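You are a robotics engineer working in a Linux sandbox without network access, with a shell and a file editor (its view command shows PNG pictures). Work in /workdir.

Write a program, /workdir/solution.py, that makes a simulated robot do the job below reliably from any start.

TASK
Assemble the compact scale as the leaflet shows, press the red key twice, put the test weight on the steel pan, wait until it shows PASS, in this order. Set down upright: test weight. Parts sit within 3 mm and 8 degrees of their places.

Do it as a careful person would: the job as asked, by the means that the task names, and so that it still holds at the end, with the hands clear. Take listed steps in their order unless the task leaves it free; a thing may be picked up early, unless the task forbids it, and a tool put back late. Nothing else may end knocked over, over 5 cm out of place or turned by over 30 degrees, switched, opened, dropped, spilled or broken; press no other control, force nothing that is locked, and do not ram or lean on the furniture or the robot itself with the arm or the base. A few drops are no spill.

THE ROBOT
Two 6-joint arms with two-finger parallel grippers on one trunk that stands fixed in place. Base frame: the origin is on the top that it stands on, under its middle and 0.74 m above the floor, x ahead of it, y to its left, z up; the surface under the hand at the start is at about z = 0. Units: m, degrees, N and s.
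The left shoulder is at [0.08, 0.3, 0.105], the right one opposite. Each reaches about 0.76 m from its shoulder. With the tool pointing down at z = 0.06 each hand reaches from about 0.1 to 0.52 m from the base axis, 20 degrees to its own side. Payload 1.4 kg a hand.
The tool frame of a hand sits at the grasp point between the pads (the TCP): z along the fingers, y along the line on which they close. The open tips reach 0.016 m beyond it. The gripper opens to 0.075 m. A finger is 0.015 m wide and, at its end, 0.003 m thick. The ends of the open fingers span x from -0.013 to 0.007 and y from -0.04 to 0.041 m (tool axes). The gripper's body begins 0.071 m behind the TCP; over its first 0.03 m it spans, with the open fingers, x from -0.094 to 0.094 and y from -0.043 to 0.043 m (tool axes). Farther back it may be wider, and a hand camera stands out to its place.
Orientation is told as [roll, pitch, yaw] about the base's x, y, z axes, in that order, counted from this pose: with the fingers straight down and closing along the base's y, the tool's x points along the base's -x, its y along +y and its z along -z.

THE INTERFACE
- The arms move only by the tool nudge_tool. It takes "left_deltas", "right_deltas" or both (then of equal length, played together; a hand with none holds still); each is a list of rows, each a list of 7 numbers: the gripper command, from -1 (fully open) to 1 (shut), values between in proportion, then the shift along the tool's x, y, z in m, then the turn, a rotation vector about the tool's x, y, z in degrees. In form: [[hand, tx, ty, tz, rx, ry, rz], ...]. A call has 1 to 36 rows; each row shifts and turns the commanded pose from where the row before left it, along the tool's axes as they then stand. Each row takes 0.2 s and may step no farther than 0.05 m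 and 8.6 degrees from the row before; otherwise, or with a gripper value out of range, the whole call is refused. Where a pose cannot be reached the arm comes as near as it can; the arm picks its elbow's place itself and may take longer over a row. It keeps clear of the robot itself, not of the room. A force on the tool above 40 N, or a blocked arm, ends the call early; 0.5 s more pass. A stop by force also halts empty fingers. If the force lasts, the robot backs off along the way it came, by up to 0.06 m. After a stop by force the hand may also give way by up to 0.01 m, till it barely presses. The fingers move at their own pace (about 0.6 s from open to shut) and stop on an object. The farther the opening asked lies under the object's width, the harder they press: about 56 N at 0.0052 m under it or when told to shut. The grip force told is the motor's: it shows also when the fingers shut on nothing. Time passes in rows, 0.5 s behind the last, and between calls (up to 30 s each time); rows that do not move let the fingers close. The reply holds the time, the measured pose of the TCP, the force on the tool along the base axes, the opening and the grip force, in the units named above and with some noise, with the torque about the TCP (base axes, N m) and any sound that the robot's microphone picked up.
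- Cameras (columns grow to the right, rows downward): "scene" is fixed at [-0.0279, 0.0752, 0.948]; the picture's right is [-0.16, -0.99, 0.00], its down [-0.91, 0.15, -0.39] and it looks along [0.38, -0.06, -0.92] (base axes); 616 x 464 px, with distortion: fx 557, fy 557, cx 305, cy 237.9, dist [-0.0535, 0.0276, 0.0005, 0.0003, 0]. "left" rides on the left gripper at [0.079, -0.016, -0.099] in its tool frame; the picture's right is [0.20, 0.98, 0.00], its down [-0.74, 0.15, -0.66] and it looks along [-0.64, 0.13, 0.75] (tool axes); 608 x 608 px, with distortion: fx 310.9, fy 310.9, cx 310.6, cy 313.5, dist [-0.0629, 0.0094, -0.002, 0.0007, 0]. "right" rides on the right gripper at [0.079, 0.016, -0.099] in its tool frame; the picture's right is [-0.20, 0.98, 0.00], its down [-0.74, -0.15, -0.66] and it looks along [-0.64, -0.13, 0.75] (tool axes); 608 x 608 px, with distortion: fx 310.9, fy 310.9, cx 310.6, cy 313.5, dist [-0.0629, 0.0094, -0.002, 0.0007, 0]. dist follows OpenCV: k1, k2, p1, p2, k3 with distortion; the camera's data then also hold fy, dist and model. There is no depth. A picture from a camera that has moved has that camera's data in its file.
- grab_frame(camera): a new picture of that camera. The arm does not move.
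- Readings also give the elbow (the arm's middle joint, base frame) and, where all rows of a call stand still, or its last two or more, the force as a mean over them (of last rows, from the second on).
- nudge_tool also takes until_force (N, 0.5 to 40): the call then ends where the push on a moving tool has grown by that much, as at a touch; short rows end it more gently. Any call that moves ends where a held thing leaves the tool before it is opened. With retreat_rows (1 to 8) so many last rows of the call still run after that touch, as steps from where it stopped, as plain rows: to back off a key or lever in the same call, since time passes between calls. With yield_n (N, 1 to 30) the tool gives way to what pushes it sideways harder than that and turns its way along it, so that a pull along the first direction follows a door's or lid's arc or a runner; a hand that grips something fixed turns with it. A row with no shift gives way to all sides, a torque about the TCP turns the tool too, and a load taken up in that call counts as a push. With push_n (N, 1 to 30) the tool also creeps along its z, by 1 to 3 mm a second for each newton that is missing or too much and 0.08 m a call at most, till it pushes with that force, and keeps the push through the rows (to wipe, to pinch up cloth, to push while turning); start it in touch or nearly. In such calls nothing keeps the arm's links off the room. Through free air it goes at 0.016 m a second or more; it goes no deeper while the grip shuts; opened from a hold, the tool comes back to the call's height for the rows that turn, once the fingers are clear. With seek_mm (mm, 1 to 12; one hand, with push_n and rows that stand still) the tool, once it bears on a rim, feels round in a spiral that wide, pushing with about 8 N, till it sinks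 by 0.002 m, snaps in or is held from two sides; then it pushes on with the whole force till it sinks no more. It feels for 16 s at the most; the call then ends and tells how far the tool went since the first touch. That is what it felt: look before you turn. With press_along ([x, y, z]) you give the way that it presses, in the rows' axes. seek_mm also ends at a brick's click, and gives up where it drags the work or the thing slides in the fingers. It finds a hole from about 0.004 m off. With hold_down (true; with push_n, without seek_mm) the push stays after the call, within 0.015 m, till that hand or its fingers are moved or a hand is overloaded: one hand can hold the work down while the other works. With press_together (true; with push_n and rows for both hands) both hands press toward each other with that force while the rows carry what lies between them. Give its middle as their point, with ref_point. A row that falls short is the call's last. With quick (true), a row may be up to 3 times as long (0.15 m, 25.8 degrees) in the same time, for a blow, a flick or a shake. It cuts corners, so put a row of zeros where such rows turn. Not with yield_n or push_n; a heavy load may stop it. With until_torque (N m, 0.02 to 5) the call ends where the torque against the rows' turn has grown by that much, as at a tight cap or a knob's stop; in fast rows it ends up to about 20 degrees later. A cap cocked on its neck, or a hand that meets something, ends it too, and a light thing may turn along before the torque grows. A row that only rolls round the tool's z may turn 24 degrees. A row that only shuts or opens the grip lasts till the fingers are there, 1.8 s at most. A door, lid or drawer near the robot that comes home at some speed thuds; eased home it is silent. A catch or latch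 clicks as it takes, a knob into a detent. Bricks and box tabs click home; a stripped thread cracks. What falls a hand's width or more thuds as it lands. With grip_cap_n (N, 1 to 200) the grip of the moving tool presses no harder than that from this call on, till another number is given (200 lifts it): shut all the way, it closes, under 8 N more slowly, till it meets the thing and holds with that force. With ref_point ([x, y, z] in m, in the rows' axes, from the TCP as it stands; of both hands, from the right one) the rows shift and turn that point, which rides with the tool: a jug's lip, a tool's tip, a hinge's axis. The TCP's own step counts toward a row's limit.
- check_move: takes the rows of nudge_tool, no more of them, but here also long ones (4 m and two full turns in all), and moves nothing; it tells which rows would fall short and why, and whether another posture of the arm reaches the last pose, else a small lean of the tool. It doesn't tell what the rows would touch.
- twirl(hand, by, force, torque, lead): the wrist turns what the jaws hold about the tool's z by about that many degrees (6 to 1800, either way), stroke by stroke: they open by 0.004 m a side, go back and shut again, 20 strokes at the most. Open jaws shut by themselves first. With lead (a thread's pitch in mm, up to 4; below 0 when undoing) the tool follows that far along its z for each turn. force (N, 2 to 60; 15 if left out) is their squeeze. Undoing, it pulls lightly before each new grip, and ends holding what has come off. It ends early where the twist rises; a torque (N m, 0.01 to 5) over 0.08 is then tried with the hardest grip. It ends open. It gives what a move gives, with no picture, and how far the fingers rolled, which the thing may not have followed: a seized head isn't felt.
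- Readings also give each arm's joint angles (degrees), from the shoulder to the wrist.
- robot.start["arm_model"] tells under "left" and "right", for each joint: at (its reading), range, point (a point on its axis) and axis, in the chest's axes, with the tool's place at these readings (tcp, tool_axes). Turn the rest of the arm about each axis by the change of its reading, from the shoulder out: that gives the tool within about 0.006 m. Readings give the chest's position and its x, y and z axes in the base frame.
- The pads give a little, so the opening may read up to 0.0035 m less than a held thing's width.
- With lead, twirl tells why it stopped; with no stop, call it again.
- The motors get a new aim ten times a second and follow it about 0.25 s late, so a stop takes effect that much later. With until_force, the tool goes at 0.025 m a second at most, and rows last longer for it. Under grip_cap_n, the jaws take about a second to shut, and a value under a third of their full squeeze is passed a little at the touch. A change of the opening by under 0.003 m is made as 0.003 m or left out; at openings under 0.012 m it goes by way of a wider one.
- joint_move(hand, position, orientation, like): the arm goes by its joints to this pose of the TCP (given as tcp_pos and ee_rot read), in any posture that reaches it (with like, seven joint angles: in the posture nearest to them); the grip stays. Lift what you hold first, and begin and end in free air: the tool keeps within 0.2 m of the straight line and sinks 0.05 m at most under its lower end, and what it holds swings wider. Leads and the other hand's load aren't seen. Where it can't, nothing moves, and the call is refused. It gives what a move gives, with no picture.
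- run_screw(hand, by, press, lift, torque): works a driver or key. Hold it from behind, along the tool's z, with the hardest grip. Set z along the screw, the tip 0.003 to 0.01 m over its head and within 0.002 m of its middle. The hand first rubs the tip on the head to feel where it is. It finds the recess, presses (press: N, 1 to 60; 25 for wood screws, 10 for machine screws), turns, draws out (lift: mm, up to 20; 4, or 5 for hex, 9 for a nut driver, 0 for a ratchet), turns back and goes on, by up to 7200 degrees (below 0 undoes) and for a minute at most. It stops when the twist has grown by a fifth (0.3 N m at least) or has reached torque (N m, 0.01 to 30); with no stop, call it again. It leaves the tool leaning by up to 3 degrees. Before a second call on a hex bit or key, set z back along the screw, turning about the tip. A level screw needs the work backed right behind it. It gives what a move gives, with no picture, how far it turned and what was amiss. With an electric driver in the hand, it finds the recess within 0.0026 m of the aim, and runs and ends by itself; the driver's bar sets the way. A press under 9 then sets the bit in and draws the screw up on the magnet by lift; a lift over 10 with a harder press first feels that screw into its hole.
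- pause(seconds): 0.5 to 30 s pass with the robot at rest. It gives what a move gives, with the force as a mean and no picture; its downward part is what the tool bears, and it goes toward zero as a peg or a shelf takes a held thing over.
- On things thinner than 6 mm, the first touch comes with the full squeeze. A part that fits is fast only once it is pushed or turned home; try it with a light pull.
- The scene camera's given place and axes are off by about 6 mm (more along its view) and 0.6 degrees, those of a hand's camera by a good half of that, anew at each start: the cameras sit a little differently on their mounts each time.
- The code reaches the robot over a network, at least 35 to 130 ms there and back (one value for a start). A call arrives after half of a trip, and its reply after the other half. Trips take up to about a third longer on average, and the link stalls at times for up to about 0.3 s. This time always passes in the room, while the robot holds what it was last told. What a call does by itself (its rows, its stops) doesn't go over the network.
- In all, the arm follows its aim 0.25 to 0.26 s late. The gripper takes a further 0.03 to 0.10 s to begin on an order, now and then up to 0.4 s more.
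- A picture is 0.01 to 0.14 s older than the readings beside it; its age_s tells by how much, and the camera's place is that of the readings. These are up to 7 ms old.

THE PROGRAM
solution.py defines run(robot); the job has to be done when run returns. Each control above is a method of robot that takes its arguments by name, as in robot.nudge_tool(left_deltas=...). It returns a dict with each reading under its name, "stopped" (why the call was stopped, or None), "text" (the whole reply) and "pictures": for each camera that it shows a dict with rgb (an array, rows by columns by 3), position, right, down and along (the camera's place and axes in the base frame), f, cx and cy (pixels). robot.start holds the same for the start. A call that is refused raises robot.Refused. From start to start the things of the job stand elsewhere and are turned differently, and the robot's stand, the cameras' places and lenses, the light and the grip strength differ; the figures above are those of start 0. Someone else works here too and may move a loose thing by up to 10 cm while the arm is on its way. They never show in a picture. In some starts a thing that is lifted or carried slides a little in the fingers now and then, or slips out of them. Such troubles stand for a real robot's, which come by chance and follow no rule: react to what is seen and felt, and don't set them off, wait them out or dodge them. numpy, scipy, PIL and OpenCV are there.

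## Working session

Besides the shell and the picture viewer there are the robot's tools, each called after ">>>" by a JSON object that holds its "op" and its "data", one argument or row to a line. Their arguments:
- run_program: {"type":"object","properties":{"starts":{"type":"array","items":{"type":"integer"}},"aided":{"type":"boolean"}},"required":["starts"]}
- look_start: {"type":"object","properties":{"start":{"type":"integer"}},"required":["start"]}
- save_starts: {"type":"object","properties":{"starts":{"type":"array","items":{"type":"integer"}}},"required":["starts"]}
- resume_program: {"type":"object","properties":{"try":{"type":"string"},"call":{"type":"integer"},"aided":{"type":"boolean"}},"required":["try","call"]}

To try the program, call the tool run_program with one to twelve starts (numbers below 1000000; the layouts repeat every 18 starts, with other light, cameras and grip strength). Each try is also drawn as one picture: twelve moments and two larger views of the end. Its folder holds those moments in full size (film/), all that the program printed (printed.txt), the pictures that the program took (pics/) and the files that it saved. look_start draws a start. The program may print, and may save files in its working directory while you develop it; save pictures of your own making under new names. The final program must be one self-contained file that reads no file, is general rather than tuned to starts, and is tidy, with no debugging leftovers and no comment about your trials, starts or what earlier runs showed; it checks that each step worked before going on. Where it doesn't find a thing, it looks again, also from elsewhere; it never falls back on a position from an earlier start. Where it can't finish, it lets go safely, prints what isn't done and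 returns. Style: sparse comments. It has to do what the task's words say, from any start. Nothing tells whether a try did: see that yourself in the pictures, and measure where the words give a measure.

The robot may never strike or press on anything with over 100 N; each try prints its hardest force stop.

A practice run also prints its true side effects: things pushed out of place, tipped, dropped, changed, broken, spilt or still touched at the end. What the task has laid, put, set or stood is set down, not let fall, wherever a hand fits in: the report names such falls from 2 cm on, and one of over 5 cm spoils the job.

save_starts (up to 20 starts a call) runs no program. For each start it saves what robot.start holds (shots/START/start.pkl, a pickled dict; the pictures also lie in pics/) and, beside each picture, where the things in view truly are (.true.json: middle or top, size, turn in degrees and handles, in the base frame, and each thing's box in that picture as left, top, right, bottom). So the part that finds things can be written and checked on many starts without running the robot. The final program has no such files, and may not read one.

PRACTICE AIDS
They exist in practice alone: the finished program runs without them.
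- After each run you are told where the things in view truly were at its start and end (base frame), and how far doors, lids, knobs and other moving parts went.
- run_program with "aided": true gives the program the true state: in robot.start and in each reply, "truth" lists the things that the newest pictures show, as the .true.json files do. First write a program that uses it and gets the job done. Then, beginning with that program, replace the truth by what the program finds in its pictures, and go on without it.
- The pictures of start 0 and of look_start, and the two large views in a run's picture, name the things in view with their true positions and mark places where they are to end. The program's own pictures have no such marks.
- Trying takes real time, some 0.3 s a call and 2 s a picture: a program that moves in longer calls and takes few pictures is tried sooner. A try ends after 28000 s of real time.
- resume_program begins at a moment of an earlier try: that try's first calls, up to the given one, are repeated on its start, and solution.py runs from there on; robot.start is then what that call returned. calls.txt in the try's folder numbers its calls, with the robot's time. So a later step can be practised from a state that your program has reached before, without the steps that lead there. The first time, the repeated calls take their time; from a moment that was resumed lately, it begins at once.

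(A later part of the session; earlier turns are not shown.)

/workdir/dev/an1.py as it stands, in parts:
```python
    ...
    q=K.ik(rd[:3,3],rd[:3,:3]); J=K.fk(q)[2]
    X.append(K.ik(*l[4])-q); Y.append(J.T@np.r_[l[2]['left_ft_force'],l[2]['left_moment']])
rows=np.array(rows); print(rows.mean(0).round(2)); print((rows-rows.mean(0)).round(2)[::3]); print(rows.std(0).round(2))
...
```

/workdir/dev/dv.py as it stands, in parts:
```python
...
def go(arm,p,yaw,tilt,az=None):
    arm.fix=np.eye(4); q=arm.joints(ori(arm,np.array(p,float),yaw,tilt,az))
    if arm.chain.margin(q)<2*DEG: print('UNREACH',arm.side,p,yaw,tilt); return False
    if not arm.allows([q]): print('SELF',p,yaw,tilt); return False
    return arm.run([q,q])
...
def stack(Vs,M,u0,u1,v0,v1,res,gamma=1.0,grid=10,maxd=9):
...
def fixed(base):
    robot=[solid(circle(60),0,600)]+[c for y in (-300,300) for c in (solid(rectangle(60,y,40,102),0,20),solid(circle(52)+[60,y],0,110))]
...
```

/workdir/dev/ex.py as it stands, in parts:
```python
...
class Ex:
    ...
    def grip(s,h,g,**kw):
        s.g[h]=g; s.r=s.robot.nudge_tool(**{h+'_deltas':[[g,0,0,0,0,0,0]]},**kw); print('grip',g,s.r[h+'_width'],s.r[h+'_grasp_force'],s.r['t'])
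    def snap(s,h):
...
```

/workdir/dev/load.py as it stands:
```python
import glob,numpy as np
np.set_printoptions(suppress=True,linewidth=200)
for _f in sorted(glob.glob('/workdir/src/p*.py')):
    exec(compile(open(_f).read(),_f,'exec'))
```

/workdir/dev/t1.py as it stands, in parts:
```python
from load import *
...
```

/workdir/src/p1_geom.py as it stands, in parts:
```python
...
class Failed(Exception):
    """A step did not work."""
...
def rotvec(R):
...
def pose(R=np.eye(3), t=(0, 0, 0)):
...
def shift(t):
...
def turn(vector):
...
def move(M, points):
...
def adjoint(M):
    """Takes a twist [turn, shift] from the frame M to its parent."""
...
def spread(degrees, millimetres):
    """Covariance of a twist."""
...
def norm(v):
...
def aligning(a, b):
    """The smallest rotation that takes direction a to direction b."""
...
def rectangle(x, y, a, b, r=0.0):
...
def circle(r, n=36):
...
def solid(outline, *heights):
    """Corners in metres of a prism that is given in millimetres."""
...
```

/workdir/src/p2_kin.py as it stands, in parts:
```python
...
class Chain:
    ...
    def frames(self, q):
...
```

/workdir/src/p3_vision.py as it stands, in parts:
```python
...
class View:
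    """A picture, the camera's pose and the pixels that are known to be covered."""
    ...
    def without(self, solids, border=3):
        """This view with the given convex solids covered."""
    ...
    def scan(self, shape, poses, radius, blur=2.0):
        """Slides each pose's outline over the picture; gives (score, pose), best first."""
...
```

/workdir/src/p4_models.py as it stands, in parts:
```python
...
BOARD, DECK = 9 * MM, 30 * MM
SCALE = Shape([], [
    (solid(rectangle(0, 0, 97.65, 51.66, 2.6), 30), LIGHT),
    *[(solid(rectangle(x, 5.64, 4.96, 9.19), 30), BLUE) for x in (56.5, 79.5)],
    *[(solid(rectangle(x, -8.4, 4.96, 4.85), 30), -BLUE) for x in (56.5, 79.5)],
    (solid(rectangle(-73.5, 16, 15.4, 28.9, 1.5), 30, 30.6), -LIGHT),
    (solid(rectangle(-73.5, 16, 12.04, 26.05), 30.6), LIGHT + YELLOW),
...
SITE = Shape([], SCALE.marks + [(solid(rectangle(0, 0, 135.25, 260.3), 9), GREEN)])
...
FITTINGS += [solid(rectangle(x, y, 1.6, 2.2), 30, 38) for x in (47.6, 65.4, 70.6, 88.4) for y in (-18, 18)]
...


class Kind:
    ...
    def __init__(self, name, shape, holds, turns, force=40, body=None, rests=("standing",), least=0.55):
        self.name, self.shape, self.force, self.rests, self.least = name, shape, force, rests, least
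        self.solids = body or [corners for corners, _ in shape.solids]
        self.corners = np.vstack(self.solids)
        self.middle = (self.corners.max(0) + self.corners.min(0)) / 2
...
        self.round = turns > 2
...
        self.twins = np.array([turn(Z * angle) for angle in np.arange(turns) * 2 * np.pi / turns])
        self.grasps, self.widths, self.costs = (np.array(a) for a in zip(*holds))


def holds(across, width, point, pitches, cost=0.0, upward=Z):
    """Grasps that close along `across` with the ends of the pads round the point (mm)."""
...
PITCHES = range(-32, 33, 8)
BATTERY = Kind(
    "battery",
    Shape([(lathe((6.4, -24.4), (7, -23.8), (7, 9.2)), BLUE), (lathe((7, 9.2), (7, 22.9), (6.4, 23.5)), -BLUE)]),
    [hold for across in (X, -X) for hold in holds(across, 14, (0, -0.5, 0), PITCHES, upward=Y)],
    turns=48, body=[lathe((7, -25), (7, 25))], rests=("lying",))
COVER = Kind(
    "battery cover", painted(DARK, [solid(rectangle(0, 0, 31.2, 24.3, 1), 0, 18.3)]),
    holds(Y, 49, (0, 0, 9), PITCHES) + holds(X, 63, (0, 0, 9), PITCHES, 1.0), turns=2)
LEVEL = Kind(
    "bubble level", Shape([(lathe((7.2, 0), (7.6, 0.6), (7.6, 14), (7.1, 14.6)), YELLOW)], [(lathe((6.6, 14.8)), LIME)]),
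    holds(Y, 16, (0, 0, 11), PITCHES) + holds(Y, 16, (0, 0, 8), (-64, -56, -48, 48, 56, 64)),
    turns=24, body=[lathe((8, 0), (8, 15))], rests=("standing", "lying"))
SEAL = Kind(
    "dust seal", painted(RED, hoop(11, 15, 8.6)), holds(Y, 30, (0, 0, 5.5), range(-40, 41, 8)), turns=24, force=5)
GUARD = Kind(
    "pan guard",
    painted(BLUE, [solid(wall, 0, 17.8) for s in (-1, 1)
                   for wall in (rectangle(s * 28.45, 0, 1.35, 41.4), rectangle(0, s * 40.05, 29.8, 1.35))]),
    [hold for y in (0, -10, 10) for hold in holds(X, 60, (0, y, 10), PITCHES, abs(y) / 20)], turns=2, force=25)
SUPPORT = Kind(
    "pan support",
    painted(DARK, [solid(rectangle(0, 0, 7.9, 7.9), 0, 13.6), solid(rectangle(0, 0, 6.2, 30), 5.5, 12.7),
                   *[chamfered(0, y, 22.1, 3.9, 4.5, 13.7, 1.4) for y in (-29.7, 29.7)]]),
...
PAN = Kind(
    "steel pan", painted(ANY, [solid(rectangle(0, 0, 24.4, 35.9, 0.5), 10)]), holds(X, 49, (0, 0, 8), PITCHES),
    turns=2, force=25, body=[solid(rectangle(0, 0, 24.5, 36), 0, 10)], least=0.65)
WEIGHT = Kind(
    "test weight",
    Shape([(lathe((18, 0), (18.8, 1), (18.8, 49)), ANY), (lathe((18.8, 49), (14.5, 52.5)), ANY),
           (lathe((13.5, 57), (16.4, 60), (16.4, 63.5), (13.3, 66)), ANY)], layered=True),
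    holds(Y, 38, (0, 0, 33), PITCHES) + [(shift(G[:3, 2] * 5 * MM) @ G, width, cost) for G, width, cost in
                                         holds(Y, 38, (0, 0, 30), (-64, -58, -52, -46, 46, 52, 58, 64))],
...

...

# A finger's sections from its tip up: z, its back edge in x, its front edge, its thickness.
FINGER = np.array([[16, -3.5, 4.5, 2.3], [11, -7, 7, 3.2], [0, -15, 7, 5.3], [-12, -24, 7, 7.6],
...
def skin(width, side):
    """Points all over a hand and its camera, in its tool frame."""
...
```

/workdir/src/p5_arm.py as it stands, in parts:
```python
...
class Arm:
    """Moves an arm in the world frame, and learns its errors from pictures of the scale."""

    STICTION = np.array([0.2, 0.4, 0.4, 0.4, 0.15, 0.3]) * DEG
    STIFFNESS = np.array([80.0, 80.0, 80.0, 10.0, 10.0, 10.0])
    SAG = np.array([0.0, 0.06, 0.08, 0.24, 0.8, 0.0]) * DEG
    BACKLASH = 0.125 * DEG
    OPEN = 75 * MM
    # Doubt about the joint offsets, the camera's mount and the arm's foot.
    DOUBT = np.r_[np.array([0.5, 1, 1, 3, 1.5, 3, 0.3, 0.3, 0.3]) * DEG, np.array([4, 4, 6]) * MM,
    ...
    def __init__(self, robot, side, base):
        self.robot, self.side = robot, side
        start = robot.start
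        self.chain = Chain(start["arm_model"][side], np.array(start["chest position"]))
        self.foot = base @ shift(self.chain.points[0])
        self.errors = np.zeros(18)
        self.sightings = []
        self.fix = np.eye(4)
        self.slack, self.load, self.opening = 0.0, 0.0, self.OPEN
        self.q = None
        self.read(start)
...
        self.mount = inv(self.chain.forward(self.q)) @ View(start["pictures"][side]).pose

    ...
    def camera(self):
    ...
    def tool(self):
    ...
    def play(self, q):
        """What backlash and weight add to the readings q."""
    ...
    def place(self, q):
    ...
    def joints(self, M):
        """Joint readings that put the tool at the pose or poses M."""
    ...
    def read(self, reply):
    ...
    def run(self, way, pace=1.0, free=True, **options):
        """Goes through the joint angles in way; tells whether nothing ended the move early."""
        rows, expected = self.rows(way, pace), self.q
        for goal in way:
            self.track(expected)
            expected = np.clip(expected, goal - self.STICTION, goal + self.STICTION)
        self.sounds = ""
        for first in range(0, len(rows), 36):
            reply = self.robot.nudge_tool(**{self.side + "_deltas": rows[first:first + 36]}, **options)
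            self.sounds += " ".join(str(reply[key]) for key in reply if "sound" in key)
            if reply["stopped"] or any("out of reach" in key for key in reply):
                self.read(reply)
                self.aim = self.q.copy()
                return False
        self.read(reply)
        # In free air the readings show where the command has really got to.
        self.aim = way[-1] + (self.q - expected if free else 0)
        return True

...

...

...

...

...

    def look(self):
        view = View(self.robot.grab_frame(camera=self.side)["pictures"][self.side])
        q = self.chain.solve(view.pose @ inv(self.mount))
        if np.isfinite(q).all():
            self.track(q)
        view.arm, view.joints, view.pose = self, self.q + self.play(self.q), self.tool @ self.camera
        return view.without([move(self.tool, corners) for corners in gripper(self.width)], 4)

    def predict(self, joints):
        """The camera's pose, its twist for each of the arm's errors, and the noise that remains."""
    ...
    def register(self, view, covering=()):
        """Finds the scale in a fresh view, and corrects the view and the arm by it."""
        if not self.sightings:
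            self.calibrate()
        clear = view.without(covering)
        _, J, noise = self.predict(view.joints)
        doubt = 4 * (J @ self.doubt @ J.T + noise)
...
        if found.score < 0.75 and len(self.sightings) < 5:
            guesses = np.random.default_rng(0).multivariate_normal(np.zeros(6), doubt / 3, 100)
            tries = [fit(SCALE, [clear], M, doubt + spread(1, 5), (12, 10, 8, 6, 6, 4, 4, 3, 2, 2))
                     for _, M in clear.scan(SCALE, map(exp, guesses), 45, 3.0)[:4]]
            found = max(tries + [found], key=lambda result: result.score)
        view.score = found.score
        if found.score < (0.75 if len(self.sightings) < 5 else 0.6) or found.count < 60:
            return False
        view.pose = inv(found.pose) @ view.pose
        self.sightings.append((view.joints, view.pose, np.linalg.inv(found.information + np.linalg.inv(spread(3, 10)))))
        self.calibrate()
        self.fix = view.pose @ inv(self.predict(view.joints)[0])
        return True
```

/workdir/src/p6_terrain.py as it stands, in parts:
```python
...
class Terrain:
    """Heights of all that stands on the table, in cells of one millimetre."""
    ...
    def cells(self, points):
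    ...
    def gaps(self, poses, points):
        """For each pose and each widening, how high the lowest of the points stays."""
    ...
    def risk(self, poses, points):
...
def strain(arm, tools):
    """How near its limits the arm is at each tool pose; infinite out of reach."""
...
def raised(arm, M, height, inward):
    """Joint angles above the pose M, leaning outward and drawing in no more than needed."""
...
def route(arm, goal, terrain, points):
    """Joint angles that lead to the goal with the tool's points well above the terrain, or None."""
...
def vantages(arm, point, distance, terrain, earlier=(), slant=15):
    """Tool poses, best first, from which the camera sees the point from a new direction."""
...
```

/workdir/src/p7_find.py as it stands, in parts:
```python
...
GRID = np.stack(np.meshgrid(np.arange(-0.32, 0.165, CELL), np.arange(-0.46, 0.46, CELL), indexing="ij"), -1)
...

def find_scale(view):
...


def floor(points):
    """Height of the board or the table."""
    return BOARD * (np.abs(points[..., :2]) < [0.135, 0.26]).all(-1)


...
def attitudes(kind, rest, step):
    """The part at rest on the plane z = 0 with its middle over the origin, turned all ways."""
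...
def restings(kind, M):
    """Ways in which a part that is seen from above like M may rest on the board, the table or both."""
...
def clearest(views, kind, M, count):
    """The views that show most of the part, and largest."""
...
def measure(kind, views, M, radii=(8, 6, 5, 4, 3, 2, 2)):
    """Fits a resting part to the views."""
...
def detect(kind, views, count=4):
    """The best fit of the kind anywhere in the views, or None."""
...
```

```bash
cd /workdir; python3 - <<'E'
s=open('src/p2_kin.py').read()
print(repr(s[:120]))
s=open('src/p5_arm.py').read()
s=s.replace('''    def look(self):
''','''    def grip(self, opening, **options):
        self.opening = min(opening, self.OPEN)
        self.run([self.aim], free=False, **options)

    def target(self, M):
        q = self.joints(M)
        if not np.isfinite(q).all():
            raise Failed("the %s arm cannot reach" % self.side)
        return q - self.play(q)

    def settle(self, M):
        """Comes down to M so that each joint has taken up its friction the way that it will go on."""
        goal = self.target(M)
        change = self.target(shift(-8 * MM * Z) @ M) - goal
        signs = np.where(change > -0.05 * DEG, 1, -1)
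        goal[0] += self.slack + signs[0] * self.BACKLASH
        back = goal - signs * (np.maximum(np.abs(change), 0.6 * DEG) + self.STICTION)
        goal += signs * self.STICTION
        return self.run([back, back, (back + goal) / 2, goal, goal], 0.4)

    def glide(self, M, pace=0.15, **options):
        """Goes straight to M."""
        start = self.tool
        way = [self.target(start @ exp(share * log(inv(start) @ M))) for share in (0.25, 0.5, 0.75, 1)]
        change = way[-1] - self.q
        lead = np.where(np.abs(change) > 0.12 * DEG, np.sign(change) * self.STICTION, self.aim - self.q)
        return self.run([q + lead for q in [self.q] + way + way[-1:]], pace, **options)

    def yielding(self, force, point):
        """How far the aim has to lead the joints for a pure force at a point of the hand."""
        _, points, axes = self.chain.frames(self.q + self.errors[:6])
        torques = (np.cross(move(inv(self.base), point) - points, force) * axes).sum(1)
        return torques / self.STIFFNESS

    def look(self):
''')
s=s.replace("found = fit(SCALE, [clear], np.eye(4), doubt, (5, 4, 3, 2, 2))","found = fit(SITE, [clear], np.eye(4), doubt, (5, 4, 3, 2, 2))")
s=s.replace("        self.aim = self.q.copy()\n        self.mount","        self.aim, self.rest = self.q.copy(), self.q.copy()\n        self.mount")
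open('src/p5_arm.py','w').write(s)

s=open('src/p4_models.py').read()
s=s.replace('''LEAFLET = [solid(rectangle(300 + z / 5, 0, 152 - z / 5, 290), 0, z + 12) for z in range(0, 265, 12)]


''','''LEAFLET = [solid(rectangle(300 + z / 5, 0, 148 - z / 5, 290), 0, z + 12) for z in range(0, 265, 12)]
# The robot's own post and feet, in its base frame.
STAND = [solid(circle(60), 0, 600), *[solid(rectangle(60, y, 40, 102), 0, 20) for y in (-300, 300)],
         *[solid(circle(52) + [60, y], 0, 110) for y in (-300, 300)]]

''')
s=s.replace('''        self.round = turns > 2
''','''        spans = [np.linspace(a, b, int((b - a) / 0.008) + 2) for a, b in zip(self.corners.min(0), self.corners.max(0))]
        self.points = np.stack(np.meshgrid(*spans), -1).reshape(-1, 3)
        self.round = turns > 2
        if self.round:
            self.points[:, :2] *= np.minimum(1, spans[0][-1] / (norm(self.points[:, :2]) + 1e-9))[:, None]
''')
s=s.replace("holds(X, 16, (0, 0, 7), PITCHES), turns=2)","holds(X, 16, (0, 0, 7), PITCHES[1:-1]), turns=2)")
s=s.replace('''# A finger's sections''','''Seat = namedtuple("Seat", "kind pose clicks")
CROSSWISE = rot(Z * np.pi / 2)
ASSEMBLY = [
    Seat(BATTERY, pose(rot(X * np.pi / 2), [0.0795, 0, 0.037]), True),
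    Seat(BATTERY, pose(rot(X * np.pi / 2), [0.0565, 0, 0.037]), True),
    Seat(COVER, pose(CROSSWISE, [0.068, 0, DECK]), True),
    Seat(LEVEL, shift([-0.022, -0.042, 0.024]), True),
    Seat(SEAL, shift([-0.004, 0, DECK]), False),
    Seat(GUARD, pose(CROSSWISE, [-0.004, 0, DECK]), False),
    Seat(SUPPORT, pose(CROSSWISE, [-0.004, 0, 0.039]), True),
    Seat(PAN, pose(CROSSWISE, [-0.004, 0, 0.044]), False)]
WEIGHING = Seat(WEIGHT, shift([-0.004, 0, 0.054]), False)

# A finger's sections''')
open('src/p4_models.py','w').write(s)

s=open('src/p7_find.py').read()
s=s.replace('''def floor(points):''','''def find_scale(view):
    """The scale's pose in the base frame, from the scene camera."""
    poses = [pose(rot(Z * yaw * DEG), [x, y, 0]) for x in (0.28, 0.38) for y in (-0.15, 0, 0.15) for yaw in (-4, 0, 4)]
    tries = [fit(SCALE, [view], M, spread(1, 10), (4, 3, 3, 2, 2)) for _, M in view.scan(SCALE, poses, 45, 1.5)[:3]]
    return max(tries, key=merit)


def floor(points):''')
open('src/p7_find.py','w').write(s)
E
cat > src/p8_plan.py <<'E'


# ---------------------------------------------------------------- planning

Move = namedtuple("Move", "cost arm tool width goal staged")
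REACHING, LEAVING = 14 * MM, 6 * MM


def grasp_costs(arm, kind, M, terrain, grasps, widths, spare):
    """For each grasp, the cost of the best way to have it on a part at pose M, and that tool pose."""
    tools = M @ kind.twins[:, None] @ grasps
    tilt = np.arccos(np.clip(-tools[..., 2, 2], -1, 1)) / DEG
    cost = np.where(tilt < 66, (tilt / 35) ** 2 + 8 * tools[..., 2, 1] ** 2, np.inf)
    cost += strain(arm, tools) + strain(arm, shift(35 * MM * Z) @ tools)
    for width in np.unique(widths):
        chosen = np.isfinite(cost) & (widths == width)
        cost[chosen] += terrain.risk(tools[chosen], skin(min(width + spare, arm.OPEN), arm.side))
    return cost.min(0), tools[cost.argmin(0), np.arange(len(grasps))]


def free_spots(kind, terrain, count=6):
    """Level places near the scale with room for the part and a hand."""
    grid = GRID[::3, ::3].reshape(-1, 2)
    grid = grid[(np.abs(grid[:, 1]) < 0.3) & (grid[:, 0] > -0.21)]
    room = np.maximum(*[cv2.distanceTransform(np.uint8(np.abs(terrain.heights - level) < MM), cv2.DIST_L2, 5)
                        for level in (0, BOARD)])[terrain.cells(grid)] * MM
    room -= norm(kind.corners - kind.middle).max()
    merits, spots = np.where(room > 6 * MM, np.minimum(room, 0.025) - 0.06 * norm(grid), -np.inf), []
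    while len(spots) < count and np.isfinite(merits.max()):
        spots.append(grid[merits.argmax()])
        merits[norm(grid - spots[-1]) < 0.08] = -np.inf
    return [np.r_[spot, floor(spot)] for spot in spots]


def stages(kind, M, terrain):
    """Pairs of a pose in which the part may be let go for a new grip, and the pose in which it comes to rest."""
    lean = 22 * DEG if kind is LEVEL and M[2, 2] < 0.7 else 0.0
    flat = attitudes(kind, kind.rests[0], 30)[0]
    for spot, yaw in itertools.product(free_spots(kind, terrain), range(0, 360, 30)):
        if yaw == 0 or lean or kind is BATTERY or not kind.round and yaw < 180:
            resting = pose(rot(Z * yaw * DEG), spot) @ flat
            leaning = resting @ turn(Y * lean)
            yield shift(Z * (spot[2] - move(leaning, kind.corners)[:, 2].min())) @ leaning, resting


def plan(arms, kind, M, seat, terrain):
    """Moves, best first, that take a part to its seat or to a place from where it can be."""
    def costs(at, spare):
        return [grasp_costs(arm, kind, at, terrain, kind.grasps, kind.widths, spare) for arm in arms]

    def pairs(picks, places):
        return np.array([pick[0] + place[0] + kind.costs for pick, place in zip(picks, places)])

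    picks, seatings = costs(M, REACHING), costs(seat, LEAVING)
    goals = [(pairs(picks, seatings), seat)]
    if goals[0][0].min() > 5:
        for leaning, resting in stages(kind, M, terrain):
            rest = pairs(costs(resting, REACHING), seatings).min()
            if np.isfinite(rest):
                goals.append((pairs(picks, costs(leaning, REACHING)) + rest + 2, leaning))
    moves = [Move(total[a, g], arms[a], picks[a][1][g], kind.widths[g], goal, goal is not seat)
             for total, goal in goals for a, g in np.argwhere(np.isfinite(total))]
    return sorted(moves, key=lambda option: option.cost)
E
cat dev/lay.py | head -40
```

```text
'# ---------------------------------------------------------------- kinematics\n\nclass Chain:\n    """Closed-form kinematic'
import json,numpy as np,glob,cv2
im=np.full((3*300,6*310*1,3),255,np.uint8); im=np.full((6*230,3*420,3),255,np.uint8)
col={'penlight battery':(0,0,255),'battery cover':(0,0,0),'bubble level':(0,200,0),'dust seal':(255,0,0),'pan guard':(0,150,255),'pan support':(90,90,90),'steel pan':(200,0,200),'test weight':(200,150,0),'compact scale':(150,150,150),'scale job board':(120,200,120),'leaflet':(220,200,150)}
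allp=[]
for s in range(18):
    th={}
    for f in glob.glob(f'../shots/{s}/pics/*.true.json'):
        for t in json.load(open(f))['things']:
            if 'centre' in t: th[(t['name'],tuple(np.round(t['centre'],2)))]=t
    S=[t for t in th.values() if t['name']=='compact scale'][0]['centre']
    sub=im[(s//3)*230:(s//3+1)*230,(s%3)*420:(s%3+1)*420]
    P=lambda p:(int(210-p[1]*500),int(290-p[0]*500))
    for t in th.values():
        if t['name'] not in col: continue
        a=np.radians(t['yaw']); sx,sy,sz=t['size']; c=np.array(t['centre'][:2])
        u=np.array([np.cos(a),np.sin(a)]); v=np.array([-u[1],u[0]])
        if t['tilt']>60: sy=sz
        cv2.polylines(sub,[np.array([P(c+i*u*sx/2+j*v*sy/2) for i,j in((1,1),(1,-1),(-1,-1),(-1,1))])],True,col[t['name']],1+(t['tilt']>3),cv2.LINE_AA)
        if t['name'] not in('compact scale','scale job board','leaflet'): allp.append(np.r_[c-S[:2],c])
        if t['name']=='leaflet': print(s,S[:2],np.round(c-S[:2],3),t['size'],t['yaw'],len(th))
    for y in(.3,-.3): cv2.circle(sub,P((0.06,y)),28,(0,0,0),1)
    cv2.putText(sub,str(s),(5,20),0,.6,(0,0,0),1)
allp=np.array(allp);print(allp.min(0),allp.max(0))
cv2.imwrite('../v/a.png',im[...,::-1])
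```

```bash
cd /workdir/dev; cat > pl.py <<'E'
from dv import *
import json,sys
KN={'pan guard':GUARD,'battery cover':COVER,'pan support':SUPPORT,'dust seal':SEAL,'penlight battery':BATTERY,'bubble level':LEVEL,'steel pan':PAN,'test weight':WEIGHT}
class R: pass
def layout(s):
    th={}
    for f in glob.glob(f'../shots/{s}/pics/*.true.json'):
        for t in json.load(open(f))['things']:
            if 'centre' in t: th[(t['name'],tuple(np.round(t['centre'],2)))]=t
    S=np.array([t for t in th.values() if t['name']=='compact scale'][0]['centre'])*[1,1,0]
    parts=[]
    for t in th.values():
        if t['name'] not in KN: continue
        k=KN[t['name']]; c=t['centre']-S; lying=k is BATTERY or t['tilt']>60
        yaw=t['yaw']-(90 if lying and k is not BATTERY else 0)
        M=shift(c*[1,1,0])@turn(Z*yaw*DEG)@attitudes(k,'lying' if lying else 'standing',10)[0]
        M=min(restings(k,M),key=lambda P:abs(move(P,k.middle)[2]-c[2]))
        parts.append([k,M])
    return S,parts
if __name__=='__main__':
  for s in map(int,sys.argv[1:]) if sys.argv[1:] else range(18):
    r=R(); r.start=pickle.load(open(f'../shots/{s}/start.pkl','rb')); S,parts=layout(s); base=shift(-S)
    arms=[Arm(r,sd,base) for sd in SIDES]; t0=time.time(); print(s,len(parts),end=': '); done=[]
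    for seat in ASSEMBLY+[WEIGHING]:
        c=[p for p in parts if p[0] is seat.kind and not any(p is d for d in done)]
        if not c: print('missing',end=' | '); continue
        p=c[0]; done.append(p)
        T=Terrain(fixed(base)+[move(q[1],x) for q in parts if q is not p for x in q[0].solids])
        mv=plan(arms,p[0],p[1],seat.pose,T)
        print(p[0].name.split()[-1][:3],f"{mv[0].arm.side[0]}{mv[0].cost:.1f}{'S' if mv[0].staged else ''}" if mv else 'NONE',end=' | ')
        p[1]=seat.pose
    print(round(time.time()-t0))
E
python3 pl.py
```

```text
0 9: bat l4.1S | bat r4.9 | cov l1.9 | lev l0.1 | sea l0.7 | gua r0.6 | sup r0.8 | pan NONE | wei r4.4 | 2
1 9: bat l0.9 | bat l2.9 | cov l0.8 | lev l6.1S | sea r1.6 | gua r0.6 | sup NONE | pan r0.3 | wei r0.1 | 3
2 9: bat r1.0 | bat l3.5 | cov l2.3 | lev r1.5 | sea l0.8 | gua r1.9 | sup r0.8 | pan r0.4 | wei r0.1 | 0
3 9: bat l0.3 | bat l4.7S | cov l1.9 | lev l0.0 | sea l0.7 | gua r1.0 | sup l0.7 | pan r2.3S | wei l0.2 | 2
4 9: bat l2.0 | bat l5.0S | cov l2.6 | lev l0.1 | sea r1.2 | gua r1.0 | sup NONE | pan NONE | wei r4.7 | 3
5 9: bat l0.9 | bat l2.8 | cov l1.2 | lev l6.3S | sea l1.2 | gua r1.0 | sup r0.8 | pan r0.5 | wei r0.1 | 3
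6 9: bat r1.0 | bat r4.5 | cov l2.6 | lev r6.4S | sea r0.7 | gua r0.6 | sup NONE | pan r0.3 | wei r0.1 | 3
7 9: bat r1.3 | bat l3.5 | cov l2.3 | lev r0.0 | sea l1.4 | gua r1.7 | sup r0.8 | pan r0.4 | wei r0.1 | 1
8 9: bat l1.1 | bat l2.8 | cov l0.8 | lev l0.1 | sea r2.7 | gua r0.6 | sup r0.8 | pan r0.3 | wei r0.1 | 1
9 9: bat l1.6 | bat l2.8 | cov l2.6 | lev r0.0 | sea l0.7 | gua r1.2 | sup l0.8 | pan r2.4S | wei r0.8 | 1
10 9: bat l0.9 | bat l4.4 | cov l1.2 | lev l0.1 | sea l1.7 | gua r1.0 | sup r1.2 | pan r2.5S | wei r0.8 | 1
11 9: bat r1.0 | bat l3.5 | cov l2.3 | lev r0.2 | sea r0.7 | gua r1.0 | sup l1.2 | pan r2.5S | wei r0.1 | 1
12 9: bat r1.9 | bat l2.8 | cov l1.2 | lev l0.1 | sea l0.7 | gua r1.7 | sup l0.8 | pan r2.8S | wei r0.1 | 1
13 9: bat l0.3 | bat l3.4 | cov l1.2 | lev l0.0 | sea r1.9 | gua r0.8 | sup l0.8 | pan r2.3S | wei l0.5 | 1
14 9: bat r1.5 | bat l4.8S | cov l3.9 | lev r0.0 | sea r1.2 | gua r0.5 | sup r0.7 | pan l2.8S | wei r0.1 | 4
15 9: bat r3.0 | bat r2.8 | cov l2.3 | lev r0.2 | sea l0.8 | gua r1.2 | sup NONE | pan r3.1 | wei r0.1 | 1
16 9: bat r1.0 | bat l7.5S | cov l0.8 | lev l0.1 | sea l0.7 | gua r0.6 | sup r0.8 | pan r0.3 | wei l4.4 | 3
17 9: bat l3.3S | bat l3.0 | cov l1.4 | lev r0.0 | sea l0.7 | gua r0.6 | sup r3.5 | pan NONE | wei l0.5 | 2
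```

```bash
cd /workdir; python3 - <<'E'
s=open('src/p4_models.py').read()
s=s.replace("    holds(X, 16, (0, 0, 7), PITCHES[1:-1]), turns=2)","""    holds(X, 16, (0, 0, 8), PITCHES[1:-1]) + holds(X, 16, (0, 0, 11), PITCHES[1:-1], 1.0) + holds(Y, 67, (0, 0, 10), PITCHES, 2.0)
    + [hold for y in (-30, 30) for hold in holds(X, 44, (0, y, 10), PITCHES, 3.0)], turns=2)""")
s=s.replace("holds(X, 49, (0, 0, 8), PITCHES),\n    turns=2","holds(X, 49, (0, 0, 8), PITCHES) + holds(X, 49, (0, 0, 9.5), PITCHES, 1.0),\n    turns=2")
open('src/p4_models.py','w').write(s)
E
cd dev; cat > pl2.py <<'E'
from pl import *
for s,name in ((0,'steel pan'),(4,'steel pan'),(17,'steel pan'),(1,'pan support'),(4,'pan support'),(6,'pan support'),(15,'pan support'),(3,'steel pan')):
    r=R(); r.start=pickle.load(open(f'../shots/{s}/start.pkl','rb')); S,parts=layout(s); base=shift(-S)
    arms=[Arm(r,sd,base) for sd in SIDES]; k=KN[name]; done=[]
    for seat in ASSEMBLY:
        p=[p for p in parts if p[0] is seat.kind and not any(p is d for d in done)][0]; done.append(p)
        if seat.kind is k: break
        p[1]=seat.pose
    T=Terrain(fixed(base)+[move(q[1],x) for q in parts if q is not p for x in q[0].solids])
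    print(s,name,(p[1][:3,3]/MM).round(),(rotvec(p[1][:3,:3])/DEG).round())
    a=arms[1]
    print(' pick ',grasp_costs(a,k,p[1],T,k.grasps,k.widths,REACHING)[0].round(1))
    print(' place',grasp_costs(a,k,seat.pose,T,k.grasps,k.widths,LEAVING)[0].round(1))
E
python3 pl2.py
```

```text
0 steel pan [ 107. -145.    9.] [ 0.  0. 24.]
 pick  [0.9 1.2 1.  0.1 0.  0.1 0.2 inf inf 0.9 0.5 1.  0.1 0.  0.1 0.2 inf inf]
 place [inf inf inf inf inf inf inf inf inf 0.8 0.5 0.2 0.1 inf inf inf inf inf]
4 steel pan [  39. -109.    9.] [  0.   0. -77.]
 pick  [0.8 0.5 0.2 0.1 0.7 inf inf inf inf 0.8 0.5 0.2 0.1 0.  inf inf inf inf]
 place [inf inf inf inf inf inf inf inf inf 0.8 0.5 0.2 0.1 inf inf inf inf inf]
17 steel pan [  45. -125.    9.] [  0.   0. -90.]
 pick  [0.8 0.5 0.2 0.1 0.  inf inf inf inf 0.8 0.5 0.2 0.1 0.  inf inf inf inf]
 place [inf inf inf inf inf inf inf inf inf 0.8 0.5 0.2 0.1 inf inf inf inf inf]
1 pan support [ -53. -103.    9.] [ 0.  0. 82.]
 pick  [inf inf inf inf inf inf inf inf inf inf inf inf inf inf inf inf 0.2 0.1 0.  0.1 0.2 inf inf 0.8 0.5 0.2 0.1 0.  0.1 0.2 1.1 1.5 1.5 1.2 0.9 0.8 0.7 0.8 0.9 1.7 2.1]
 place [1.2 0.9 0.8 0.9 inf inf inf 1.2 0.9 0.8 0.9 inf inf inf inf inf inf inf inf inf inf inf inf inf inf inf inf inf inf inf inf inf inf inf inf inf inf inf inf inf inf]
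4 pan support [ -56. -140.    9.] [ 0.  0. 93.]
 pick  [inf inf inf inf inf inf inf inf inf inf inf inf inf inf 0.8 0.5 0.2 0.1 0.  0.1 0.2 0.5 0.8 0.8 0.5 0.2 0.1 0.  0.1 0.8 inf inf 0.8 0.5 0.2 0.1 0.  0.1 0.2 1.8 inf]
 place [1.2 0.9 0.8 inf inf inf inf 1.2 0.9 0.8 inf inf inf inf inf inf inf inf inf inf inf inf inf inf inf inf inf inf inf inf inf inf inf inf inf inf inf inf inf inf inf]
6 pan support [-148. -242.    0.] [ 0.  0. 46.]
 pick  [inf inf inf inf inf inf inf inf inf inf inf inf inf inf inf inf inf inf 0.7 0.8 inf inf inf inf 3.6 0.9 0.8 0.7 0.8 2.9 3.2 inf inf 1.2 0.9 0.8 2.7 0.8 0.9 1.2 1.5]
 place [1.2 0.9 0.8 0.8 inf inf inf 1.2 0.9 0.8 0.9 inf inf inf inf inf inf inf inf inf inf inf inf inf inf inf inf inf inf inf inf inf inf inf inf inf inf inf inf inf inf]
15 pan support [-147. -215.    0.] [  0.   0. 179.]
 pick  [inf inf inf inf inf inf inf inf inf inf inf inf inf inf inf inf inf inf 0.7 inf inf inf inf inf inf inf inf inf inf inf inf inf inf inf inf inf inf inf inf inf inf]
 place [1.2 0.9 0.8 0.9 inf inf inf 1.2 0.9 0.8 1.  inf inf inf inf inf inf inf inf inf inf inf inf inf inf inf inf inf inf inf inf inf inf inf inf inf inf inf inf inf inf]
3 steel pan [  45. -125.    9.] [  0.   0. -90.]
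 pick  [0.8 0.5 0.2 0.1 0.  0.4 inf inf inf 0.8 0.5 0.2 0.1 0.  0.4 inf inf inf]
 place [inf inf inf inf inf inf inf inf inf 0.8 0.5 0.2 0.3 inf inf 1.7 1.6 1.7]
```

```bash
cd /workdir; cat > src/p9_job.py <<'E'


# ---------------------------------------------------------------- the job

class Astray(Failed):
    """A part is not where it was thought to be."""


class Part:
    def __init__(self, kind, M):
        self.kind, self.pose = kind, M

    @property
    def solids(self):
        return [move(self.pose, corners) for corners in self.kind.solids]

    @property
    def middle(self):
        return move(self.pose, self.kind.middle)


def miss(kind, M, goal):
    """How far a part at M is from the goal: the shift of its middle and its turn, in world axes."""
    twin = min(kind.twins, key=lambda twin: norm(rotvec((M @ twin)[:3, :3] @ goal[:3, :3].T)))
    R = aligning(goal[:3, 2], M[:3, 2]) if kind.round else (M @ twin)[:3, :3] @ goal[:3, :3].T
    return move(M, kind.middle) - move(goal, kind.middle), rotvec(R)


def centred(kind, grasp, planned):
    """The grasp that results when the fingers close on a part and square it up."""
    d = log(inv(planned) @ grasp)
    return planned @ exp(d * [0, 1, 0, 1, 0, 1])


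class Job:
    SPOTS = np.array([(-0.15, 0.06), (-0.12, 0.25), (0.04, 0.28), (0.04, 0.14), (-0.05, 0.17)])
    UNSEEN = solid(rectangle(-30, 0, 230, 420), 0, 72)
    ORDER = (BATTERY, GUARD, SEAL, SUPPORT, COVER, PAN, LEVEL, WEIGHT)

    def __init__(self, robot):
        self.robot = robot
        scale = find_scale(View(robot.start["pictures"]["scene"]))
        if scale.score < 0.5:
            raise Failed("the scale is not to be seen")
        base = inv(pose(rot(Z * rotvec(scale.pose[:3, :3])[2]), scale.pose[:3, 3] * [1, 1, 0]))
        self.arms = [Arm(robot, side, base) for side in SIDES]
        self.clutter = [BODY, *FITTINGS, *PEGS, *[move(base, corners) for corners in STAND]]
        self.todo = [seat.kind for seat in ASSEMBLY + [WEIGHING]]
        self.loose, self.fitted, self.unseen = [], [], True

    def solids(self, but=None):
        return [corners for part in self.loose + self.fitted if part is not but for corners in part.solids]

    def terrain(self, but=None):
        return Terrain([PLANK, *LEAFLET, *self.clutter, *self.solids(but), *[self.UNSEEN] * self.unseen])

    # ------------------------------------------------------------ getting about

    def travel(self, arm, goals, terrain, points=None):
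        """Takes the hand to the first of the goals to which there is a free way."""
        for other in self.arms:
            if other is not arm:
                self.park(other)
        for goal in goals:
            way = route(arm, goal, terrain, skin(arm.opening, arm.side) if points is None else points)
            if way is not None:
                arm.parked = False
                return arm.run(way + way[-1:])
        return False

    def park(self, arm):
        if not arm.parked:
            arm.fix, arm.opening = np.eye(4), arm.OPEN
            way = route(arm, arm.place(arm.rest), self.terrain(), skin(arm.opening, arm.side))
            arm.run(way or [q for q in (raised(arm, arm.tool, 0.06, 0), arm.rest) if q is not None])
            arm.parked = True

    def look(self, arm):
        arm.fix = np.eye(4)
        view = arm.look()
        view.known = arm.register(view, self.solids())
        keep(view, self)  #dbg
        return view

    def observe(self, arm, point, distance, earlier=(), slant=25):
        """A view of the point from a new direction, in a list that is empty if there is none."""
        arm.fix, arm.opening, terrain = np.eye(4), arm.OPEN, self.terrain()
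        if self.travel(arm, vantages(arm, np.asarray(point), distance, terrain, earlier, slant), terrain):
            return [self.look(arm)]
        return []

    # ------------------------------------------------------------ finding

    def calibrate(self, arm):
        views = []
        for x, distance in [(0, 0.26), (-0.02, 0.21), (0.02, 0.2), (-0.03, 0.19), (0, 0.19)] * 2:
            views += self.observe(arm, [x, 0, DECK], distance, views, 20)
            note("cal", arm.side, views[-1].known, views[-1].score)  #dbg
            if len(arm.sightings) >= 5:
                return views
        raise Failed("the %s camera does not find the scale" % arm.side)

    def survey(self):
        """Finds all loose parts anew."""
        self.loose, self.unseen, views, missing = [], True, [], list(self.todo)
        for attempt in range(3):
            for arm, sign in zip(self.arms, (1, -1)):
                if not arm.sightings:
                    views += self.calibrate(arm)
                for x, y in self.SPOTS + attempt * np.array([-0.03, 0.03]):
                    views += self.observe(arm, [x, sign * y, BOARD], 0.25, views * attempt, 10 + 10 * attempt)
            for view in views:
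                if not view.known:
                    view.pose = view.arm.predict(view.joints)[0]
            for kind in sorted(missing, key=self.ORDER.index):
                found = detect(kind, [view.without(self.clutter + self.solids(), 1) for view in views])
                note("found", kind.name, found and found.score, found and versus(self, Part(kind, found.pose)))  #dbg
                if found:
                    self.loose.append(Part(kind, found.pose))
                    missing.remove(kind)
            if not missing:
                self.unseen = False
                return
        raise Failed("the %s cannot be found" % missing[0].name)

    def inspect(self, arm, part):
        """Measures a part from near by, and checks that its neighbours have not been moved."""
        views = []
        for _ in range(2):
            views += self.observe(arm, part.middle, 0.165 + max(0, part.middle[2] - 0.02) * 1.5, views, 28)
        for other in self.loose:
            if norm(other.middle - part.middle) < 0.16 and views:
                clear = [view.without(self.clutter + self.solids(other), 1) for view in views]
                clear = clearest(clear, other.kind, other.pose, 2)
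                if clear:
                    found = (polish if other is part else measure)(other.kind, clear, other.pose)
                    note("inspect", other.kind.name, found.score, found.count, miss(other.kind, found.pose, other.pose)[0] / MM, versus(self, Part(other.kind, found.pose)))  #dbg
                    if found.score < other.kind.least - 0.1:
                        raise Astray("the %s is not where it was" % other.kind.name)
                    if other is part:
                        part.pose = found.pose

    # ------------------------------------------------------------ handling

    def above(self, tool, points, terrain):
        """The pose over the given one at which the points are clear of everything near them."""
        return shift(Z * (max(0, -terrain.gaps(tool[None], points)[0, 2]) + 4 * MM)) @ tool

    def pick(self, part, step):
        """Takes the part and lifts it; gives the tool's pose in the part's frame."""
        arm, kind, planned = step.arm, part.kind, inv(part.pose) @ step.tool
        arm.opening = min(step.width + REACHING, arm.OPEN)
        rise = self.above(step.tool, skin(arm.opening, arm.side), self.terrain()) @ inv(step.tool)
        if not self.travel(arm, [shift(12 * MM * Z) @ rise @ step.tool], self.terrain()):
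            return None
        for _ in range(3):
            arm.settle(rise @ part.pose @ planned)
            view = self.look(arm).without(self.clutter + self.solids(part), 1)
            about = adjoint(inv(part.pose) @ shift(part.middle))
            found = fit(kind.shape, [view], part.pose, about @ spread([1, 1, 2], [2, 2, 0.5]) @ about.T)
            off = (arm.tool - rise @ found.pose @ planned)[:3, 3]
            note("hover", view.known, found.score, found.count, miss(kind, found.pose, part.pose)[0] / MM, off / MM)  #dbg
            if found.score < kind.least - 0.15:
                raise Astray("the %s is not under the hand" % kind.name)
            part.pose = found.pose
            if norm(off[:2]) < 1.5 * MM:
                break
        arm.glide(part.pose @ planned, 0.25)
        grasp = centred(kind, inv(part.pose) @ arm.tool, planned)
        note("down", log(inv(part.pose @ planned) @ arm.tool) / UNITS)  #dbg
        arm.grip(0, grip_cap_n=kind.force)
        note("shut", arm.width / MM, step.width / MM, arm.reply[arm.side + "_grasp_force"])  #dbg
        if not -6 * MM < arm.width - step.width < 3 * MM:
            self.release(arm, step.width + REACHING)
            raise Astray("the fingers missed the %s" % kind.name)
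        arm.load = 1.0 if kind is WEIGHT else 0.0
        arm.glide(shift(Z * (0.025 + arm.load * 0.008)) @ arm.tool, 0.3)
        return self.regard(arm, part, grasp, step.width)

    def regard(self, arm, part, grasp, width):
        """Looks how the part sits in the hand, and where that is; gives the grasp."""
        kind = part.kind
        part.pose = arm.tool @ inv(grasp)
        if arm.width < width - 7 * MM:
            raise Astray("the %s has slipped from the hand" % kind.name)
        view = self.look(arm)
        about = adjoint(grasp @ shift(PAD))
        found = fit(kind.shape, [view], arm.tool @ inv(grasp), about @ spread([0.7, 2, 0.7], [0.7, 0.5, 0.5]) @ about.T)
        note("held", view.known, view.score, found.score, found.count, log(inv(grasp) @ inv(found.pose) @ arm.tool) / UNITS, versus(self, Part(kind, found.pose)))  #dbg
        part.pose = found.pose
        mark(view, part)  #dbg
        return inv(found.pose) @ arm.tool

    def release(self, arm, opening):
        arm.grip(opening, grip_cap_n=200)
        arm.load = 0.0
        arm.run([raised(arm, arm.tool, height, 0) for height in (0.008, 0.02, 0.04)], 0.4)

    def put(self, part, step, grasp, clicks):
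        """Carries the held part to the step's goal, lowers it there and lets go."""
        arm, kind, terrain = step.arm, part.kind, self.terrain(part)
        spare = REACHING if step.staged else LEAVING
        cost, tools = grasp_costs(arm, kind, step.goal, terrain, grasp[None], np.array([step.width]), spare)
        goal = tools[0] @ inv(grasp) if np.isfinite(cost[0]) else step.target
        points = np.vstack([skin(step.width, arm.side), move(inv(grasp), kind.points)])
        rise = self.above(goal @ grasp, points, terrain) @ inv(goal @ grasp)
        note("put", cost, rise[2, 3] / MM)  #dbg
        if not self.travel(arm, [shift(10 * MM * Z) @ rise @ goal @ grasp], terrain, points):
            note("no way")  #dbg
        for attempt in range(6):
            arm.settle(rise @ goal @ grasp)
            grasp = self.regard(arm, part, grasp, step.width)
            off, turned = miss(kind, part.pose, rise @ goal)
            note("off", off / MM, turned / DEG)  #dbg
            if step.staged or attempt and norm(off[:2]) < (0.4 + 0.1 * attempt) * MM and norm(turned) < 1.2 * DEG:
                break
        arm.glide(goal @ grasp)
        note("lowered", *[a / u for a, u in zip(miss(kind, arm.tool @ inv(grasp), goal), (MM, DEG))], arm.sounds, arm.reply[arm.side + "_ft_force"])  #dbg
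        rest = arm.aim - arm.q
        for force in (4, 8, 14, 20, 27) if clicks else (3 + 5 * arm.load,):
            arm.run([arm.q + rest + arm.yielding(-force * Z, move(arm.tool, PAD))] * 2, 0.3, free=False)
            note("push", force, *[a / u for a, u in zip(miss(kind, arm.tool @ inv(grasp), goal), (MM, DEG))], arm.sounds, arm.reply[arm.side + "_ft_force"], arm.reply["stopped"])  #dbg
            if "click" in arm.sounds:
                break
        arm.run([arm.q + rest + arm.yielding(-(1 + 5 * arm.load) * Z, move(arm.tool, PAD))] * 2, 0.5, free=False)
        self.regard(arm, part, grasp, step.width)  #dbg
        part.pose = goal
        self.release(arm, step.width + spare)

    def install(self, seat):
        kind = seat.kind
        for attempt in range(6):
            try:
                options = [(step, part) for part in self.loose if part.kind is kind
                           for step in plan(self.arms, kind, part.pose, seat.pose, self.terrain(part))[:1]]
                if not options:
                    raise Failed("there is no way to take the %s" % kind.name)
                step, part = min(options, key=lambda option: option[0].cost)
                self.inspect(step.arm, part)
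                for step in plan(self.arms, kind, part.pose, seat.pose, self.terrain(part))[:20]:
                    note("PLAN", kind.name, step.arm.side, step.cost, step.staged, step.width, step.goal[:3, 3] / MM, step.tool[:3, 2])  #dbg
                    grasp = self.pick(part, step)
                    if grasp is not None:
                        break
                self.put(part, step, grasp, seat.clicks and not step.staged)
                if step.staged:
                    continue
                views = []
                for _ in range(2):
                    views += self.observe(step.arm, part.middle, 0.165, views, 35)
                found = measure(kind, views, seat.pose)
                note("SEATED", kind.name, found.score, *[a / u for a, u in zip(miss(kind, found.pose, seat.pose), (MM, DEG))], versus(self, Part(kind, found.pose)))  #dbg
                self.loose.remove(part)
                self.fitted.append(part)
                self.todo.remove(kind)
                return
            except Astray as trouble:
                note("ASTRAY", trouble)  #dbg
                self.survey()
        raise Failed("the %s does not go in" % kind.name)


def run(robot):
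    job = Job(robot)
    try:  #dbg
        job.survey()
        for seat in ASSEMBLY:
            job.install(seat)
        for arm in job.arms:
            job.park(arm)
    finally:  #dbg
        dump(job)  #dbg
E
python3 - <<'E'
s=open('/workdir/src/p5_arm.py').read()
s=s.replace("self.slack, self.load, self.opening = 0.0, 0.0, self.OPEN","self.slack, self.load, self.opening, self.parked = 0.0, 0.0, self.OPEN, True")
open('/workdir/src/p5_arm.py','w').write(s)
s=open('/workdir/src/p8_plan.py').read()
s=s.replace('"cost arm tool width goal staged"','"cost arm tool width goal target staged"')
s=s.replace("goals = [(pairs(picks, seatings), seat)]","goals = [(pairs(picks, seatings), seatings, seat)]")
s=s.replace("                goals.append((pairs(picks, costs(leaning, REACHING)) + rest + 2, leaning))","                places = costs(leaning, REACHING)\n                goals.append((pairs(picks, places) + rest + 2, places, leaning))")
s=s.replace("kind.widths[g], goal, goal is not seat)\n             for total, goal in goals","kind.widths[g], goal, places[a][1][g] @ inv(kind.grasps[g]),\n                  goal is not seat) for total, places, goal in goals")
open('/workdir/src/p8_plan.py','w').write(s)
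E
cat > dev/dbg.py <<'E'
# ---- dev hooks (prepended in debug builds)
import pickle as _pk, time as _time
UNITS = np.array([DEG] * 3 + [MM] * 3)
_LOG = open('log.txt', 'w'); _V = []; _T0 = _time.time(); _TRUTH = {}; _STATE = dict(calls=0, t=0.0, S=None)
def _f(a):
    if isinstance(a, (np.ndarray, list, tuple)):
        try: return '[' + ' '.join('%.1f' % x if abs(x) > 1 or True else '%.2f' % x for x in np.ravel(a)) + ']'
        except Exception: return str(a)
    if isinstance(a, (float, np.floating)): return '%.2f' % a
    return str(a)
def note(*a):
    _LOG.write('c%d v%d %s\n' % (_STATE['calls'], len(_V) - 1, ' '.join(map(_f, a)))); _LOG.flush()
def _eat(r):
    if not isinstance(r, dict): return
    _STATE['t'] = r.get('t', _STATE['t'])
    tr = [t for t in r.get('truth') or [] if 'centre' in t]
    if tr: _STATE['truth'] = tr
    for t in tr:
        _TRUTH.setdefault(t['name'], {}); 
        if t['name'] == 'compact scale' and _STATE['S'] is None: _STATE['S'] = np.array(t['centre']) * [1, 1, 0]
    for n in {t['name'] for t in tr}: _TRUTH[n] = [t for t in tr if t['name'] == n] + [t for t in _TRUTH[n] if n == 'penlight battery'][:4]
class Spy:
    def __init__(self, robot):
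        self.r = robot; self.start = robot.start; self.Refused = robot.Refused; _eat(robot.start)
    def __getattr__(self, name):
        def call(**k):
            r = getattr(self.r, name)(**k); _STATE['calls'] += 1; _eat(r)
            if r.get('stopped') or any('out of reach' in q for q in r): note('!!', name, r.get('stopped'), [(q, r[q]) for q in r if 'out of reach' in q])
            if any('sound' in q for q in r): note('SOUND', [(q, r[q]) for q in r if 'sound' in q])
            return r
        return call
def versus(job, part):
    ts = [t for n, l in _TRUTH.items() if n.endswith(part.kind.name) for t in l]
    if not ts or _STATE['S'] is None: return ''
    t = min(ts, key=lambda t: norm(t['centre'] - _STATE['S'] - part.middle))
    return 'err' + _f((part.middle - t['centre'] + _STATE['S']) / MM) + ' tilt %s' % t['tilt']
def keep(view, job):
    d = {a: b for a, b in view.__dict__.items() if a not in ('arm', 'image', 'covered')}
    d.update(side=view.arm.side, camera=view.arm.camera, png=cv2.imencode('.png', view.image.astype(np.uint8))[1], cov=cv2.imencode('.png', view.covered)[1],
             truth=_STATE.get('truth'), call=_STATE['calls'], parts=[(p.kind.name, p.pose) for p in job.loose + job.fitted], width=view.arm.width)
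    _V.append(d)
def mark(view, part):
    _V[-1]['mark'] = (part.kind.name, part.pose)
def dump(job):
    _pk.dump(dict(V=_V, S=_STATE['S'], base=job.arms[0].foot @ shift(-job.arms[0].chain.points[0])), open('log.pkl', 'wb'))
    print('calls', _STATE['calls'], 'views', len(_V), 't', _STATE['t'], 'real', round(_time.time() - _T0))
_run = run
def run(robot):
    _run(Spy(robot))
E
cat > build.py <<'E'
import glob,sys,re
s=''.join(open(f).read().rstrip('\n')+'\n' if i==0 else '\n\n'+open(f).read().strip('\n')+'\n' for i,f in enumerate(sorted(glob.glob('/workdir/src/p*.py'))))
if 'final' in sys.argv:
    s=''.join(l for l in s.splitlines(True) if '#dbg' not in l)
else:
    s+='\n\n'+open('/workdir/dev/dbg.py').read()
    for a in sys.argv[1:]: s+='\n\n'+open(a).read()
compile(s,'solution.py','exec')
open('/workdir/solution.py','w').write(s); print(len(s.splitlines()),'lines')
E
python3 build.py; cd dev; python3 pl.py 1 4 6 15 17
```

```text
1357 lines
1 9: bat l0.9 | bat l2.9 | cov l0.8 | lev l6.1S | sea r1.6 | gua r0.6 | sup r4.8S | pan r0.3 | wei r0.1 | 4
4 9: bat l2.0 | bat l5.0S | cov l2.6 | lev l0.1 | sea r1.2 | gua r1.0 | sup r4.8S | pan r1.2 | wei r4.7 | 4
6 9: bat r1.0 | bat r4.5 | cov l2.6 | lev r6.4S | sea r0.7 | gua r0.6 | sup r5.5S | pan r0.3 | wei r0.1 | 4
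15 9: bat r3.0 | bat r2.8 | cov l2.3 | lev r0.2 | sea l0.8 | gua r1.2 | sup r5.5S | pan r3.1 | wei r0.1 | 2
17 9: bat l3.3S | bat l3.0 | cov l1.4 | lev r0.0 | sea l0.7 | gua r0.6 | sup r3.5 | pan r1.2 | wei l0.5 | 3
```

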